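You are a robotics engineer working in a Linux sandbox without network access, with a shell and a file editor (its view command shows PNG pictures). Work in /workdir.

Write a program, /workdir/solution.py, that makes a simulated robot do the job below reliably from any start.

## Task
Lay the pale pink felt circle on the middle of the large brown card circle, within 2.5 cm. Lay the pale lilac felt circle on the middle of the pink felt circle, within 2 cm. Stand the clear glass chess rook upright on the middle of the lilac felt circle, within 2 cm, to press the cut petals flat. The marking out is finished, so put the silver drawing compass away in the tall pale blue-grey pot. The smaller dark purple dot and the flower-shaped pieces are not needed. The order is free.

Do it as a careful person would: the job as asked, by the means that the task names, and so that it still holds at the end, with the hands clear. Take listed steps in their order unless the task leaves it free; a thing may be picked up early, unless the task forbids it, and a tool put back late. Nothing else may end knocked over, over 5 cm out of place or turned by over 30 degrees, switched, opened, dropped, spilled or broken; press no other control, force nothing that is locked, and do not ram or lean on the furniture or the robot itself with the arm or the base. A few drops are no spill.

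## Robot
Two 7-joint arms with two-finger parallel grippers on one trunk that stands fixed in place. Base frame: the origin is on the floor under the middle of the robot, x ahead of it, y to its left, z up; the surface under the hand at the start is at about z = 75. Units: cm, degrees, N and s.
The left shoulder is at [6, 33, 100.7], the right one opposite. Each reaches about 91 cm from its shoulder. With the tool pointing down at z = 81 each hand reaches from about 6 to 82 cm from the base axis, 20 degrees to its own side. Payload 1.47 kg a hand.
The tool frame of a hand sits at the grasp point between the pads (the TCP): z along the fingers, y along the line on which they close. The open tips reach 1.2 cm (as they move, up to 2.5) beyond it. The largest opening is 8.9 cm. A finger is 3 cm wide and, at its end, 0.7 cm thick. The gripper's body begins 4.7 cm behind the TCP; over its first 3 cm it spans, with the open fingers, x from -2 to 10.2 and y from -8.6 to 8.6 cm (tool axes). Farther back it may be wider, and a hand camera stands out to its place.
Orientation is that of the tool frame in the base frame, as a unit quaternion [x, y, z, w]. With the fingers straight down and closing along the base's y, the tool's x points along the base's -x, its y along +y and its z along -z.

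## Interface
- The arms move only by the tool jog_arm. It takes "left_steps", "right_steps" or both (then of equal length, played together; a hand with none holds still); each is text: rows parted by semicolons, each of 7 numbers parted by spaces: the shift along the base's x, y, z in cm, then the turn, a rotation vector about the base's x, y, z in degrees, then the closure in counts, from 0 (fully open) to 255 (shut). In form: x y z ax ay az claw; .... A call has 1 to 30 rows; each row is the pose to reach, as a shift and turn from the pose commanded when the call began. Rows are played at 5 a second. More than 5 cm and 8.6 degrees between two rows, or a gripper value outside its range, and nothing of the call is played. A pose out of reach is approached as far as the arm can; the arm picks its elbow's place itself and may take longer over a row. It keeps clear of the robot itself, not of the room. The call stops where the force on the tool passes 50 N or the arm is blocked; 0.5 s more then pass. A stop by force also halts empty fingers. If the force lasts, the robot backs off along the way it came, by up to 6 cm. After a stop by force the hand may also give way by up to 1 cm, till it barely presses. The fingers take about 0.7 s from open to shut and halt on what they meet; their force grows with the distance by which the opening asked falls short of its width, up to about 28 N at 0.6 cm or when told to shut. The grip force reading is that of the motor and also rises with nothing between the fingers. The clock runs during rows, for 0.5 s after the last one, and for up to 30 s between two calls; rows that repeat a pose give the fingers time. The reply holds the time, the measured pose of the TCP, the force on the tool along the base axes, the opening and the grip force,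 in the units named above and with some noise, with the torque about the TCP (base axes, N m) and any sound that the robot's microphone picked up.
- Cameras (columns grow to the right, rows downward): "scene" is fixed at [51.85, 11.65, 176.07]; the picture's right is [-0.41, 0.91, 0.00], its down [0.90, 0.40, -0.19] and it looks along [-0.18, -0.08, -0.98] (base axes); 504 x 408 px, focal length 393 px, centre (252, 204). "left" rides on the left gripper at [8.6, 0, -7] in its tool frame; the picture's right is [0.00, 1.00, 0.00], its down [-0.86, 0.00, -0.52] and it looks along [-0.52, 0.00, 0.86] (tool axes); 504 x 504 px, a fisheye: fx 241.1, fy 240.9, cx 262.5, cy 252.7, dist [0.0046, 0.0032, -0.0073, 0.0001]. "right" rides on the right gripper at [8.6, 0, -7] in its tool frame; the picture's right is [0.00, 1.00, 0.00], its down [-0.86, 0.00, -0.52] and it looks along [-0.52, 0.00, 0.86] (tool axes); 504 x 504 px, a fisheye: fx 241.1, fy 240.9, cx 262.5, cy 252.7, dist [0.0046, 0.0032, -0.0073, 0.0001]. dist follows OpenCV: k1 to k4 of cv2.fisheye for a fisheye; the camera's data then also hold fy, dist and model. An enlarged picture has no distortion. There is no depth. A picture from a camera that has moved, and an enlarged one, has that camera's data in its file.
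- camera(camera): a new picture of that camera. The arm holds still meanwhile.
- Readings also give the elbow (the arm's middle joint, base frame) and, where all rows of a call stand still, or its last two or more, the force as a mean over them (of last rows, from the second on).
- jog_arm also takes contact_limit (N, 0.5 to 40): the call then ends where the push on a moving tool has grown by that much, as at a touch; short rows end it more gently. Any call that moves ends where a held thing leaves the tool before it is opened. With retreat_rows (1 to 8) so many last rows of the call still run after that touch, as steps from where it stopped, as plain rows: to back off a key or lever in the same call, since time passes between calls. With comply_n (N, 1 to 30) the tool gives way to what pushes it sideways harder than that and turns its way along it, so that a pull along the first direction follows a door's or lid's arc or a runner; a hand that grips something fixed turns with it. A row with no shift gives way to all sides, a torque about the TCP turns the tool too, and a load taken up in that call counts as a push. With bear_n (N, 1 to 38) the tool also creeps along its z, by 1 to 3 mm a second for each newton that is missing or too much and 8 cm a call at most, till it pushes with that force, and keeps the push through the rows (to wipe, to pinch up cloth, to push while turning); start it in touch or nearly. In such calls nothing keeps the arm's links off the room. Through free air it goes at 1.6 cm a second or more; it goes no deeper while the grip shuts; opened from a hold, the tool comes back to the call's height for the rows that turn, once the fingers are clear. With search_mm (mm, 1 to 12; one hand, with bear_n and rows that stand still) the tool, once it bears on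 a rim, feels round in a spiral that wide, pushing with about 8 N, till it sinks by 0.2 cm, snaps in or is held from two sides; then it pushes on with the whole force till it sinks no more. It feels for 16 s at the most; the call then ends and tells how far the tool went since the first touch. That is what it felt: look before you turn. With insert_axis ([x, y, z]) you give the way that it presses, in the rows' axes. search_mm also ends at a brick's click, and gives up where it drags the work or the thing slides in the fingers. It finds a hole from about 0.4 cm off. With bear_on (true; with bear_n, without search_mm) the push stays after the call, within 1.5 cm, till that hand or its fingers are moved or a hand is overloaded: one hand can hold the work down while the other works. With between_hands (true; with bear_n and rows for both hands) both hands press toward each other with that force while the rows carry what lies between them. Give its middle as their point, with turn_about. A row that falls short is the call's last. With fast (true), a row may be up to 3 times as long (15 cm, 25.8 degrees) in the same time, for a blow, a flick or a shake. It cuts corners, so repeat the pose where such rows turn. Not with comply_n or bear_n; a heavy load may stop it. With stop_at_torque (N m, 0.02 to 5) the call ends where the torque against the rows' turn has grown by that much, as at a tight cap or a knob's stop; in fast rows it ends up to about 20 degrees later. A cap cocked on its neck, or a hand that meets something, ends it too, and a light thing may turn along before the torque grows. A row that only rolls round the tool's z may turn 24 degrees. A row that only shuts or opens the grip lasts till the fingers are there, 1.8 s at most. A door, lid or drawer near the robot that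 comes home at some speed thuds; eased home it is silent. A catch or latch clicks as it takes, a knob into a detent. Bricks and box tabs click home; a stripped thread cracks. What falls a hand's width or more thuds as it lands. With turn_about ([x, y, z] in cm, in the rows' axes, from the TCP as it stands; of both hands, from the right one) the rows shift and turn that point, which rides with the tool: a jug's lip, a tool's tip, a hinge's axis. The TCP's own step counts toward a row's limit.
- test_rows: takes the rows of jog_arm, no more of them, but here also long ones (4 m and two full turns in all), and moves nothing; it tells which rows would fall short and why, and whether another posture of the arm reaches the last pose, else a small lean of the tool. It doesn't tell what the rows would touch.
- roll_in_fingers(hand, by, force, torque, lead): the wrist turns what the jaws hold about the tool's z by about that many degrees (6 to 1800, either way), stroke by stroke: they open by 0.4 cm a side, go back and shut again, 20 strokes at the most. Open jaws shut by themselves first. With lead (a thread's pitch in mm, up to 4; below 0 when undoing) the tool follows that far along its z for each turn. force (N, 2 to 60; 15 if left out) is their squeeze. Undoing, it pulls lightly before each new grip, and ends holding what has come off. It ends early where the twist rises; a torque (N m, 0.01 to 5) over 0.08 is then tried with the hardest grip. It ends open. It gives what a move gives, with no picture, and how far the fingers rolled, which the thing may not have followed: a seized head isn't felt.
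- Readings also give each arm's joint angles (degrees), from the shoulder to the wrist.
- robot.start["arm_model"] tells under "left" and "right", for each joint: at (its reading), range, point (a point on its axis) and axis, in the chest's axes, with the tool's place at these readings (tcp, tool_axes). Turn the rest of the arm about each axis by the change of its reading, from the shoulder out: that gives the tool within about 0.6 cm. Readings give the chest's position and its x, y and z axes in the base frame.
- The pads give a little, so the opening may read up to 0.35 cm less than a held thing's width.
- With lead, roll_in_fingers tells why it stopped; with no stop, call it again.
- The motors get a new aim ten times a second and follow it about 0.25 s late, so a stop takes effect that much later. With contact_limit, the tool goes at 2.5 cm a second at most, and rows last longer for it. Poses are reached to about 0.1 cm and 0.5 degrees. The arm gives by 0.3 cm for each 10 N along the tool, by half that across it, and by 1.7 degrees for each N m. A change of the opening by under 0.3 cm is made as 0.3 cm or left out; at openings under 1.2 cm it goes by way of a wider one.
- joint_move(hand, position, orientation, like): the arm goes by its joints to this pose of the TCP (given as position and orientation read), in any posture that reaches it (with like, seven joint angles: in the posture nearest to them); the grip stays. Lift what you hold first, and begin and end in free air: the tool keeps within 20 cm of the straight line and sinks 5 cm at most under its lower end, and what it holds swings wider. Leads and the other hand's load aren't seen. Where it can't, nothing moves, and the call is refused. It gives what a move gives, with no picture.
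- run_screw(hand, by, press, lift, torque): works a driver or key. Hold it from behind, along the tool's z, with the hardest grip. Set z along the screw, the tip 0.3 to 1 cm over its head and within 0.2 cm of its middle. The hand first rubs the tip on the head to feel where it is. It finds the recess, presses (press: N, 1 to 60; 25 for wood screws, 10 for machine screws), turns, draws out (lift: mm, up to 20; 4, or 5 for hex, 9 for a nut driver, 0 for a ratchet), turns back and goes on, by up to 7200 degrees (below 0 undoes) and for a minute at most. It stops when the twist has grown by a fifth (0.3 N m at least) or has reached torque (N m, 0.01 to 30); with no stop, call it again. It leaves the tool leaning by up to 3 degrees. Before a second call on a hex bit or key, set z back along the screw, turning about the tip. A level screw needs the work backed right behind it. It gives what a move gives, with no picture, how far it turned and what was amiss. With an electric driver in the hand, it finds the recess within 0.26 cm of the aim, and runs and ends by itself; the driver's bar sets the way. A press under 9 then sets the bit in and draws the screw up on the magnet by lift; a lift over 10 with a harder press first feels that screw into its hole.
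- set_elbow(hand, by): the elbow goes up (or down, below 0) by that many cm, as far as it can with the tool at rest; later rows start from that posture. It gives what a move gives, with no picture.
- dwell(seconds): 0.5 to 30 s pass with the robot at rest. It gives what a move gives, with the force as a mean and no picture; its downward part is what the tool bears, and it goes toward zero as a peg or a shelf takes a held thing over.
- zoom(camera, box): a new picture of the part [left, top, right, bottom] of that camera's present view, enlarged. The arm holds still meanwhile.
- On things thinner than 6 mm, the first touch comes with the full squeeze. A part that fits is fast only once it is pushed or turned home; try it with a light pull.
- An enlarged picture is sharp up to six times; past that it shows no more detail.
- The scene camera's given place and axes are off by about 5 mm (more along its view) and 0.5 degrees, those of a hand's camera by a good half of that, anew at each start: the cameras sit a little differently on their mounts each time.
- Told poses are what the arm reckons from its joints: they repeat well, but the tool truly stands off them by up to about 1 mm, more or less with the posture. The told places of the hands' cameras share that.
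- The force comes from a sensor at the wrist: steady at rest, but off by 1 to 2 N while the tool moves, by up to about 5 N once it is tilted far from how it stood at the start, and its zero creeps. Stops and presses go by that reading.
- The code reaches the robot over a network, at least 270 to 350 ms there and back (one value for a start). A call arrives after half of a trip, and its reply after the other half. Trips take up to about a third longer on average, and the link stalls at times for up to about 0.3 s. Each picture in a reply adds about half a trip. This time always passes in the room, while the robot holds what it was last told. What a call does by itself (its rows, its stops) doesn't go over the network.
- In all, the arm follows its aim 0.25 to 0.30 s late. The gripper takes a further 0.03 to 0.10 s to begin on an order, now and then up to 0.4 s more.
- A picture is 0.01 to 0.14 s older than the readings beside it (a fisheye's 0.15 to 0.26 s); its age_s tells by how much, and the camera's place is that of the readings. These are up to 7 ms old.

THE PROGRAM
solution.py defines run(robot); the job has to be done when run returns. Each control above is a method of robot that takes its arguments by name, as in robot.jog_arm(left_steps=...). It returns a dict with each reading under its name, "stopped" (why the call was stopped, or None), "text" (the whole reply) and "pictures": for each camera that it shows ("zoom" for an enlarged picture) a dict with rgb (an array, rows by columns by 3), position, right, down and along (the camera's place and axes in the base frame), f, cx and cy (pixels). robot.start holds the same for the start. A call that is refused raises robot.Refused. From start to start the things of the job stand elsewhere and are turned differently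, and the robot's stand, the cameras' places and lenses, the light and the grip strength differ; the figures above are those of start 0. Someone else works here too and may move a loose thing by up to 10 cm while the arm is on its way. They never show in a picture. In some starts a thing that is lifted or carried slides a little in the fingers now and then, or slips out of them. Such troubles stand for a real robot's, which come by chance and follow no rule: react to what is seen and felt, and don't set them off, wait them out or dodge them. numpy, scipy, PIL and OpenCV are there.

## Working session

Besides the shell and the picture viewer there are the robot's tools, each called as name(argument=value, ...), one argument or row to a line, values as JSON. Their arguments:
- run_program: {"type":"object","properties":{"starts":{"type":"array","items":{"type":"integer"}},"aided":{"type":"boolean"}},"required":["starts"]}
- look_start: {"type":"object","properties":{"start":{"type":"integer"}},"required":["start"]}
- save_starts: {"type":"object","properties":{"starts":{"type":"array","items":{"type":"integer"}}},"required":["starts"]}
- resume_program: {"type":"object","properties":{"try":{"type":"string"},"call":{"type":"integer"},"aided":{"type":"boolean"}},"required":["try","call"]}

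Start 0 reads:
t: 0.0
left_position: [35.67, 16.2, 113.12]
left_orientation: [0.0, 1.0, 0.0, 0.0]
left_wrist_force: [0.0, 0.0, 0.0]
left_moment: [0.0, 0.0, 0.0]
left_opening: 8.89
left_finger_force: 0.0
left_joint angles: [68.7, -29.4, -27.5, 113.6, -13.1, 92.9, -136.3]
left_elbow: [4.51, 43.49, 128.49]
right_position: [43.82, -14.84, 106.41]
right_orientation: [0.0, 1.0, 0.0, -0.001]
right_wrist_force: [0.0, 0.0, 0.0]
right_moment: [0.0, 0.0, 0.0]
right_opening: 8.89
right_finger_force: 0.0
right_joint angles: [72.2, -15.8, -40.5, 113.1, -10.3, 79.3, -145.3]
right_elbow: [8.01, -38.02, 130.0]
chest position: [0.0, -0.0, 100.68]
chest axes: [[1.0, 0.0, 0.0], [0.0, 1.0, 0.0], [0.0, 0.0, 1.0]]
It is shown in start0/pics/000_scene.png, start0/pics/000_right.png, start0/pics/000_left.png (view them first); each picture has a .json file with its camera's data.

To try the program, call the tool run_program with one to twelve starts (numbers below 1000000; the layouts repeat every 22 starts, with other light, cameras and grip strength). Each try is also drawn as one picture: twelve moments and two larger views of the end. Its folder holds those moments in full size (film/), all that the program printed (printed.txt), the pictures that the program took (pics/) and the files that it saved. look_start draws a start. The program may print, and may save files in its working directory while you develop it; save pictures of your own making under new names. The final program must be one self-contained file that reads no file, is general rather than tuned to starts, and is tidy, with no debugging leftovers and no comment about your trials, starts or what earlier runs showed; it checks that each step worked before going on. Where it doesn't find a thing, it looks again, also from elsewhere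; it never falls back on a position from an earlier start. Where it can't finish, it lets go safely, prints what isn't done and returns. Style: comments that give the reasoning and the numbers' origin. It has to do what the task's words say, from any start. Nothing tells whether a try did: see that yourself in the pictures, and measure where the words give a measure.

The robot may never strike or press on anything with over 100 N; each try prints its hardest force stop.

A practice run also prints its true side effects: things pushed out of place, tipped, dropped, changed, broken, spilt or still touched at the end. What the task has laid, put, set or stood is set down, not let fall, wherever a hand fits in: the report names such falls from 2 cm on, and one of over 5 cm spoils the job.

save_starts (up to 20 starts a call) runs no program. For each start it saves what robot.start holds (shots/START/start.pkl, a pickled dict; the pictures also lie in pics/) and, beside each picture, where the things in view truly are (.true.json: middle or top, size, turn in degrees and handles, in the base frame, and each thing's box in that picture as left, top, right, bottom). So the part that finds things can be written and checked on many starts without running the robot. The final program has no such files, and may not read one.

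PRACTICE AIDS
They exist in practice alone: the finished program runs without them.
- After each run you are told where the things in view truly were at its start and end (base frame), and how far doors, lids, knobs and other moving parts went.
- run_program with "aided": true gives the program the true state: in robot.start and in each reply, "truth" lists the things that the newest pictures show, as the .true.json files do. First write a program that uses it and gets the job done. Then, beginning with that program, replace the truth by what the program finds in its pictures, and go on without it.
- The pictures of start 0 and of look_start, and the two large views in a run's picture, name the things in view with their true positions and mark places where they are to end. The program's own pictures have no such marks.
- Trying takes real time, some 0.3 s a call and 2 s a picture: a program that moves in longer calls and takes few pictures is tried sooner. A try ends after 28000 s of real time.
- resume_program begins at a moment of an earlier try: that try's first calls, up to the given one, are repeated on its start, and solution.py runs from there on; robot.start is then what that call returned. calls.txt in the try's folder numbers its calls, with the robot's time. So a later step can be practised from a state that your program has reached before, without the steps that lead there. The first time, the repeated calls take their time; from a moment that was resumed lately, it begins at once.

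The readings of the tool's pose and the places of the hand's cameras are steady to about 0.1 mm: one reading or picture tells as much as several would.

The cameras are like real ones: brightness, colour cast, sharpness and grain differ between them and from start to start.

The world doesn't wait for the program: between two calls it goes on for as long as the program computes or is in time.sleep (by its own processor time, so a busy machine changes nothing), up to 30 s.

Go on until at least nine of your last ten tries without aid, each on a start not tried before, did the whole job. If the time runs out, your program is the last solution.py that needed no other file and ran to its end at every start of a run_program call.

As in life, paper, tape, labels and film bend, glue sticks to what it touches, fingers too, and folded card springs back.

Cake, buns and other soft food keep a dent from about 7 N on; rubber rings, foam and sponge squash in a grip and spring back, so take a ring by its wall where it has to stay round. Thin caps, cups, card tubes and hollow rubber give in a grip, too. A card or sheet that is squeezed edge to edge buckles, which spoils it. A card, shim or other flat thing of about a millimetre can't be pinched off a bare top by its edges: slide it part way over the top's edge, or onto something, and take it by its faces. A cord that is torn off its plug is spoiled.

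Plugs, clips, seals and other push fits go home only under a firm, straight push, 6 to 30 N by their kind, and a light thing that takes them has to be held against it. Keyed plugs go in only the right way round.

```bash
cd /workdir; ls -laR . | head -50; cat start0/pics/*.json; nproc; free -g; python3 -c "import cv2, scipy, numpy; print(cv2.__version__, scipy.__version__, numpy.__version__)"; pip list 2>/dev/null
```

```text
.:
total 16
drwxr-xr-x  4 agent agent 4096 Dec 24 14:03 .
drwxr-xr-x 22 root  root  4096 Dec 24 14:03 ..
drwxr-xr-x  2 agent agent 4096 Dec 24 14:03 pics
drwxr-xr-x  3 agent agent 4096 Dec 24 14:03 start0

./pics:
total 8
drwxr-xr-x 2 agent agent 4096 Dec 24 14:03 .
drwxr-xr-x 4 agent agent 4096 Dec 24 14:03 ..

./start0:
total 12
drwxr-xr-x 3 agent agent 4096 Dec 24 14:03 .
drwxr-xr-x 4 agent agent 4096 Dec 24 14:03 ..
drwxr-xr-x 2 agent agent 4096 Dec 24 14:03 pics

./start0/pics:
total 1104
drwxr-xr-x 2 agent agent   4096 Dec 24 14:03 .
drwxr-xr-x 3 agent agent   4096 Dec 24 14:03 ..
-rw-r--r-- 1 agent agent    268 Jan  1  1970 000_left.json
-rw-r--r-- 1 agent agent 421574 Jan  1  1970 000_left.png
-rw-r--r-- 1 agent agent    267 Jan  1  1970 000_right.json
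-rw-r--r-- 1 agent agent 359398 Jan  1  1970 000_right.png
-rw-r--r-- 1 agent agent    194 Jan  1  1970 000_scene.json
-rw-r--r-- 1 agent agent 323720 Jan  1  1970 000_scene.png
{"position": [27.08, 16.14, 120.15], "right": [-0.0021, 1.0, 0.0015], "down": [0.8555, 0.001, 0.5179], "along": [0.5179, 0.0023, -0.8555], "f": 241.1, "cx": 262.5, "cy": 252.7, "fy": 240.9, "dist": [0.0046, 0.0032, -0.0073, 0.0001], "model": "fisheye", "age_s": 0.243}{"position": [35.23, -14.72, 113.4], "right": [-0.0015, 1.0, 0.0015], "down": [0.856, 0.0006, 0.5171], "along": [0.5171, 0.0021, -0.856], "f": 241.1, "cx": 262.5, "cy": 252.7, "fy": 240.9, "dist": [0.0046, 0.0032, -0.0073, 0.0001], "model": "fisheye", "age_s": 0.178}{"position": [51.85, 11.65, 176.07], "right": [-0.406, 0.9139, 0.0], "down": [0.8968, 0.3984, -0.1925], "along": [-0.1759, -0.0782, -0.9813], "f": 392.9, "cx": 252.0, "cy": 204.0, "age_s": 0.02}2
               total        used        free      shared  buff/cache   available
Mem:               3           0           3           0           0           3
Swap:              0           0           0
4.12.0 1.16.1 2.3.5
```

View /workdir/start0/pics/000_scene.png

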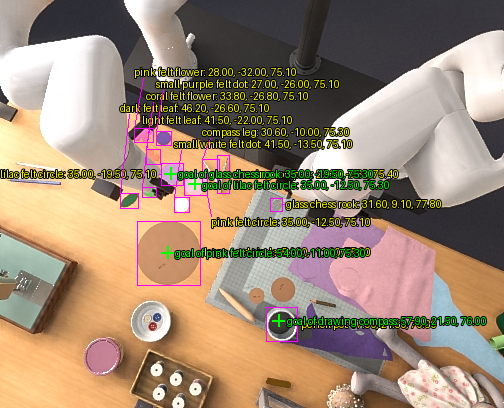

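View /workdir/start0/pics/000_right.png

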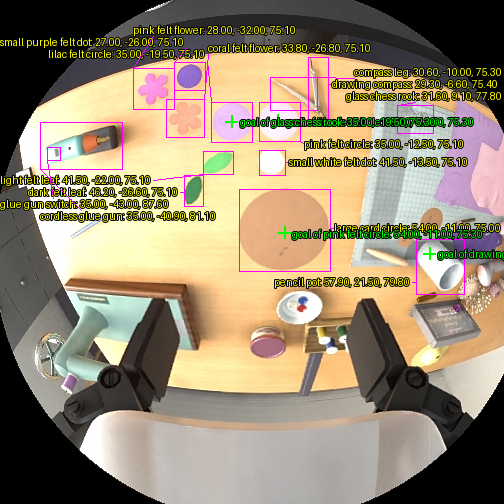

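View /workdir/start0/pics/000_left.png

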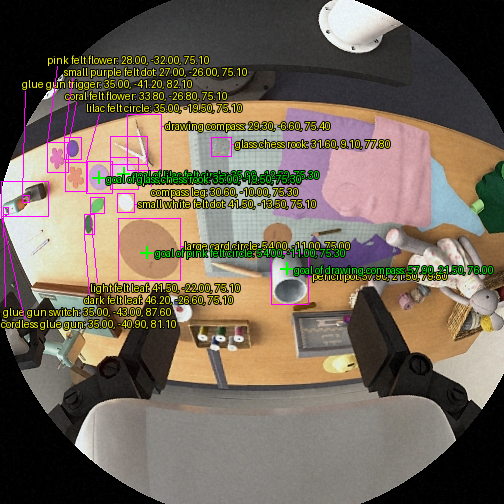

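save_starts(
  starts=[0,1,2,3,4,5,6,7,8,9,10,11,12,13,14,15,16,17,18,19],
)

```text
shots/0: start.pkl, pics/000_scene.true.json, pics/000_right.true.json, pics/000_left.true.json
shots/1: start.pkl, pics/000_scene.true.json, pics/000_right.true.json, pics/000_left.true.json
shots/2: start.pkl, pics/000_scene.true.json, pics/000_right.true.json, pics/000_left.true.json
shots/3: start.pkl, pics/000_scene.true.json, pics/000_right.true.json, pics/000_left.true.json
shots/4: start.pkl, pics/000_scene.true.json, pics/000_right.true.json, pics/000_left.true.json
shots/5: start.pkl, pics/000_scene.true.json, pics/000_right.true.json, pics/000_left.true.json
shots/6: start.pkl, pics/000_scene.true.json, pics/000_right.true.json, pics/000_left.true.json
shots/7: start.pkl, pics/000_scene.true.json, pics/000_right.true.json, pics/000_left.true.json
shots/8: start.pkl, pics/000_scene.true.json, pics/000_right.true.json, pics/000_left.true.json
shots/9: start.pkl, pics/000_scene.true.json, pics/000_right.true.json, pics/000_left.true.json
shots/10: start.pkl, pics/000_scene.true.json, pics/000_right.true.json, pics/000_left.true.json
shots/11: start.pkl, pics/000_scene.true.json, pics/000_right.true.json, pics/000_left.true.json
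shots/12: start.pkl, pics/000_scene.true.json, pics/000_right.true.json, pics/000_left.true.json
shots/13: start.pkl, pics/000_scene.true.json, pics/000_right.true.json, pics/000_left.true.json
shots/14: start.pkl, pics/000_scene.true.json, pics/000_right.true.json, pics/000_left.true.json
shots/15: start.pkl, pics/000_scene.true.json, pics/000_right.true.json, pics/000_left.true.json
shots/16: start.pkl, pics/000_scene.true.json, pics/000_right.true.json, pics/000_left.true.json
shots/17: start.pkl, pics/000_scene.true.json, pics/000_right.true.json, pics/000_left.true.json
shots/18: start.pkl, pics/000_scene.true.json, pics/000_right.true.json, pics/000_left.true.json
shots/19: start.pkl, pics/000_scene.true.json, pics/000_right.true.json, pics/000_left.true.json
```

save_starts(
  starts=[20,21],
)

```text
shots/20: start.pkl, pics/000_scene.true.json, pics/000_right.true.json, pics/000_left.true.json
shots/21: start.pkl, pics/000_scene.true.json, pics/000_right.true.json, pics/000_left.true.json
```

```bash
cd /workdir; ls shots/0 shots/0/pics; cat shots/0/pics/000_right.true.json; echo; python3 -c "
import pickle
s=pickle.load(open('shots/0/start.pkl','rb'))
for k,v in s.items():
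    if k=='pictures':
        for c,p in v.items(): print(c,{a:(b if a!='rgb' else b.shape) for a,b in p.items()})
    else: print(k,':',v)
"
```

```text
shots/0:
pics
start.pkl

shots/0/pics:
000_left.json
000_left.png
000_left.true.json
000_right.json
000_right.png
000_right.true.json
000_scene.json
000_scene.png
000_scene.true.json
{"time_s": 0.0, "things": [{"name": "pink felt circle", "centre": [35.0, -12.5, 75.1], "corners": [[37.4, -14.3, 75.1], [36.8, -10.1, 75.1], [32.6, -10.7, 75.1], [33.2, -14.9, 75.1]], "top_z": 75.1, "own_corners": [[32.9, -10.4, 75.1], [32.9, -14.6, 75.1], [37.1, -14.6, 75.1], [37.1, -10.4, 75.1]], "lies_open": 1.0, "box": [259, 102, 300, 141]}, {"name": "large card circle", "centre": [54.0, -11.0, 75.0], "corners": [[60.1, -5.6, 75.0], [48.6, -4.9, 75.0], [47.9, -16.4, 75.0], [59.4, -17.1, 75.0]], "top_z": 75.0, "own_corners": [[48.3, -5.3, 75.0], [48.3, -16.7, 75.0], [59.7, -16.7, 75.0], [59.7, -5.3, 75.0]], "lies_open": 1.0, "box": [239, 189, 330, 271]}, {"name": "lilac felt circle", "centre": [35.0, -19.5, 75.1], "corners": [[37.4, -17.7, 75.1], [33.2, -17.1, 75.1], [32.6, -21.3, 75.1], [36.8, -21.9, 75.1]], "top_z": 75.1, "own_corners": [[32.9, -17.4, 75.1], [32.9, -21.6, 75.1], [37.1, -21.6, 75.1], [37.1, -17.4, 75.1]], "lies_open": 1.0, "box": [211, 102, 252, 142]}, {"name": "glass chess rook", "centre": [31.6, 9.1, 77.8], "size": [2.9, 2.8, 4.9], "yaw": -78.0, "tilt": 0, "foot_top_z": [75.3, 80.2], "box": [397, 105, 433, 133]}, {"name": "drawing compass", "centre": [29.3, -6.6, 75.4], "size": [10.5, 2.5, 0.9], "yaw": 3.0, "tilt": 1, "foot_top_z": [74.8, 75.9], "box": [308, 57, 328, 120]}, {"name": "pencil pot", "centre": [57.9, 21.5, 79.8], "size": [6.8, 6.8, 9.0], "yaw": 170.0, "tilt": 0, "foot_top_z": [75.3, 84.3], "box": [416, 239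, 464, 294]}, {"name": "small white felt dot", "centre": [41.5, -13.5, 75.1], "corners": [[42.9, -14.9, 75.1], [42.9, -12.1, 75.1], [40.1, -12.1, 75.1], [40.1, -14.9, 75.1]], "top_z": 75.1, "own_corners": [[40.1, -12.1, 75.1], [40.1, -14.9, 75.1], [42.9, -14.9, 75.1], [42.9, -12.1, 75.1]], "lies_open": 1.0, "box": [259, 150, 285, 175]}, {"name": "light felt leaf", "centre": [41.5, -22.0, 75.1], "corners": [[43.2, -23.7, 75.1], [41.0, -19.7, 75.1], [39.8, -20.3, 75.1], [42.0, -24.3, 75.1]], "top_z": 75.1, "own_corners": [[40.2, -19.5, 75.1], [40.8, -23.4, 75.1], [42.8, -24.5, 75.1], [42.2, -20.6, 75.1]], "lies_open": 1.0, "box": [203, 151, 233, 174]}, {"name": "dark felt leaf", "centre": [46.2, -26.6, 75.1], "corners": [[48.3, -26.9, 75.1], [44.3, -24.9, 75.1], [43.7, -26.1, 75.1], [47.7, -28.1, 75.1]], "top_z": 75.1, "own_corners": [[43.5, -25.2, 75.1], [44.6, -27.3, 75.1], [48.5, -27.8, 75.1], [47.4, -25.7, 75.1]], "lies_open": 1.0, "box": [184, 175, 203, 206]}, {"name": "compass leg", "centre": [30.6, -10.0, 75.3], "moves": "turns", "axis": [-0.02, -0.01, 1.0], "pivot": [32.8, -6.6, 75.4], "now": 48.1, "shut_open": [8.0, 90.0], "box": [270, 77, 317, 110]}, {"name": "coral felt flower", "centre": [33.8, -26.8, 75.1], "corners": [[36.6, -27.7, 75.1], [32.1, -24.5, 75.1], [31.0, -27.7, 75.1], [33.8, -29.7, 75.1]], "top_z": 75.1, "own_corners": [[32.1, -24.5, 75.1], [31.0, -27.7, 75.1], [36.6, -27.7, 75.1], [35.5, -24.5, 75.1]], "lies_open": 1.0, "box": [166, 99, 204, 137]}, {"name": "glue gun switch", "centre": [35.0, -43.0, 87.6], "moves": "slides", "axis": [0.0, -1.0, 0.0], "now": 0.0, "shut_open": [0.0, 1.2], "box": [47, 147, 60, 160]}, {"name": "glue gun trigger", "centre": [35.0, -41.2, 82.1], "moves": "slides", "axis": [0.0, -1.0, 0.0], "now": -0.0, "shut_open": [0.0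, 1.2]}, {"name": "small purple felt dot", "centre": [27.0, -26.0, 75.1], "corners": [[28.4, -27.4, 75.1], [28.4, -24.6, 75.1], [25.6, -24.6, 75.1], [25.6, -27.4, 75.1]], "top_z": 75.1, "own_corners": [[25.6, -24.6, 75.1], [25.6, -27.4, 75.1], [28.4, -27.4, 75.1], [28.4, -24.6, 75.1]], "lies_open": 1.0, "box": [174, 62, 205, 90]}, {"name": "cordless glue gun", "centre": [35.0, -40.9, 81.1], "size": [12.3, 4.2, 12.2], "yaw": -90.0, "tilt": 0, "foot_top_z": [75.0, 87.2], "box": [40, 122, 122, 169]}, {"name": "pink felt flower", "centre": [28.0, -32.0, 75.1], "corners": [[30.8, -32.9, 75.1], [26.3, -29.7, 75.1], [25.2, -32.9, 75.1], [28.0, -34.9, 75.1]], "top_z": 75.1, "own_corners": [[26.3, -29.7, 75.1], [25.2, -32.9, 75.1], [30.8, -32.9, 75.1], [29.7, -29.7, 75.1]], "lies_open": 1.0, "box": [133, 68, 174, 109]}]}
stopped : None
text : t: 0.0
left_position: [35.67, 16.2, 113.12]
left_orientation: [0.0, 1.0, 0.0, 0.0]
left_wrist_force: [0.0, 0.0, 0.0]
left_moment: [0.0, 0.0, 0.0]
left_opening: 8.89
left_finger_force: 0.0
left_joint angles: [68.7, -29.4, -27.5, 113.6, -13.1, 92.9, -136.3]
left_elbow: [4.51, 43.49, 128.49]
right_position: [43.82, -14.84, 106.41]
right_orientation: [0.0, 1.0, 0.0, -0.001]
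right_wrist_force: [0.0, 0.0, 0.0]
right_moment: [0.0, 0.0, 0.0]
right_opening: 8.89
right_finger_force: 0.0
right_joint angles: [72.2, -15.8, -40.5, 113.1, -10.3, 79.3, -145.3]
right_elbow: [8.01, -38.02, 130.0]
chest position: [0.0, -0.0, 100.68]
chest axes: [[1.0, 0.0, 0.0], [0.0, 1.0, 0.0], [0.0, 0.0, 1.0]]
t : 0.0
left_position : [35.67, 16.2, 113.12]
left_orientation : [0.0, 1.0, 0.0, 0.0]
left_wrist_force : [0.0, 0.0, 0.0]
left_moment : [0.0, 0.0, 0.0]
left_opening : 8.89
left_finger_force : 0.0
left_joint angles : [68.7, -29.4, -27.5, 113.6, -13.1, 92.9, -136.3]
left_elbow : [4.51, 43.49, 128.49]
right_position : [43.82, -14.84, 106.41]
right_orientation : [0.0, 1.0, 0.0, -0.001]
right_wrist_force : [0.0, 0.0, 0.0]
right_moment : [0.0, 0.0, 0.0]
right_opening : 8.89
right_finger_force : 0.0
right_joint angles : [72.2, -15.8, -40.5, 113.1, -10.3, 79.3, -145.3]
right_elbow : [8.01, -38.02, 130.0]
chest position : [0.0, -0.0, 100.68]
chest axes : [[1.0, 0.0, 0.0], [0.0, 1.0, 0.0], [0.0, 0.0, 1.0]]
scene {'position': array([ 51.85,  11.65, 176.07]), 'right': array([-0.406 ,  0.9139,  0.    ]), 'down': array([ 0.8968,  0.3984, -0.1925]), 'along': array([-0.1759, -0.0782, -0.9813]), 'f': 392.9, 'cx': 252.0, 'cy': 204.0, 'age_s': 0.02, 'rgb': (408, 504, 3)}
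right {'position': array([ 35.23, -14.72, 113.4 ]), 'right': array([-0.0015,  1.    ,  0.0015]), 'down': array([8.560e-01, 6.000e-04, 5.171e-01]), 'along': array([ 0.5171,  0.0021, -0.856 ]), 'f': 241.1, 'cx': 262.5, 'cy': 252.7, 'fy': 240.9, 'dist': array([ 0.0046,  0.0032, -0.0073,  0.0001]), 'model': 'fisheye', 'age_s': 0.178, 'rgb': (504, 504, 3)}
left {'position': array([ 27.08,  16.14, 120.15]), 'right': array([-0.0021,  1.    ,  0.0015]), 'down': array([0.8555, 0.001 , 0.5179]), 'along': array([ 0.5179,  0.0023, -0.8555]), 'f': 241.1, 'cx': 262.5, 'cy': 252.7, 'fy': 240.9, 'dist': array([ 0.0046,  0.0032, -0.0073,  0.0001]), 'model': 'fisheye', 'age_s': 0.243, 'rgb': (504, 504, 3)}
arm_model : {'left': {'at': [68.71, -29.44, -27.46, 113.6, -13.12, 92.94, -136.3], 'range': [[-175.0, 175.0], [-116.0, 118.0], [-175.0, 175.0], [-3.0, 181.0], [-175.0, 175.0], [-95.0, 178.0], [-175.0, 175.0]], 'point': [[6.0, 33.0, 0.0], [6.0, 33.0, 0.0], [0.77, 46.42, 25.52], [4.5, 43.52, 27.81], [30.17, 21.43, 37.09], [30.17, 21.43, 37.09], [35.67, 16.19, 27.39]], 'axis': [[0.0, 0.0, -1.0], [0.9318, 0.363, 0.0], [0.1784, -0.458, -0.8709], [0.681, 0.6963, -0.2267], [-0.7222, 0.6898, -0.051], [0.6907, 0.7232, 0.0], [0.0003, -0.0003, 1.0]], 'slides': [False, False, False, False, False, False, False], 'tcp': [35.66, 16.19, 12.41], 'tool_axes': [[-1.0, -0.0003, 0.0003], [-0.0003, 1.0, 0.0003], [-0.0003, 0.0003, -1.0]]}, 'right': {'at': [72.2, -15.8, -40.53, 113.07, -10.33, 79.3, -145.3], 'range': [[-175.0, 175.0], [-116.0, 118.0], [-175.0, 175.0], [-3.0, 181.0], [-175.0, 175.0], [-95.0, 178.0], [-175.0, 175.0]], 'point': [[6.0, -33.0, 0.0], [6.0, -33.0, 0.0], [3.56, -40.6, 28.19], [7.98, -37.98, 29.28], [37.61, -19.16, 30.38], [37.61, -19.16, 30.38], [43.84, -14.83, 20.67]], 'axis': [[0.0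, 0.0, 1.0], [-0.9521, 0.3057, 0.0], [-0.0833, -0.2593, 0.9622], [-0.5325, 0.8277, 0.177], [0.8076, 0.5595, -0.1866], [-0.5693, 0.8221, 0.0008], [-0.0013, 0.0001, -1.0]], 'slides': [False, False, False, False, False, False, False], 'tcp': [43.82, -14.83, 5.69], 'tool_axes': [[-1.0, 0.0, 0.0013], [0.0, 1.0, 0.0001], [-0.0013, 0.0001, -1.0]]}}
```

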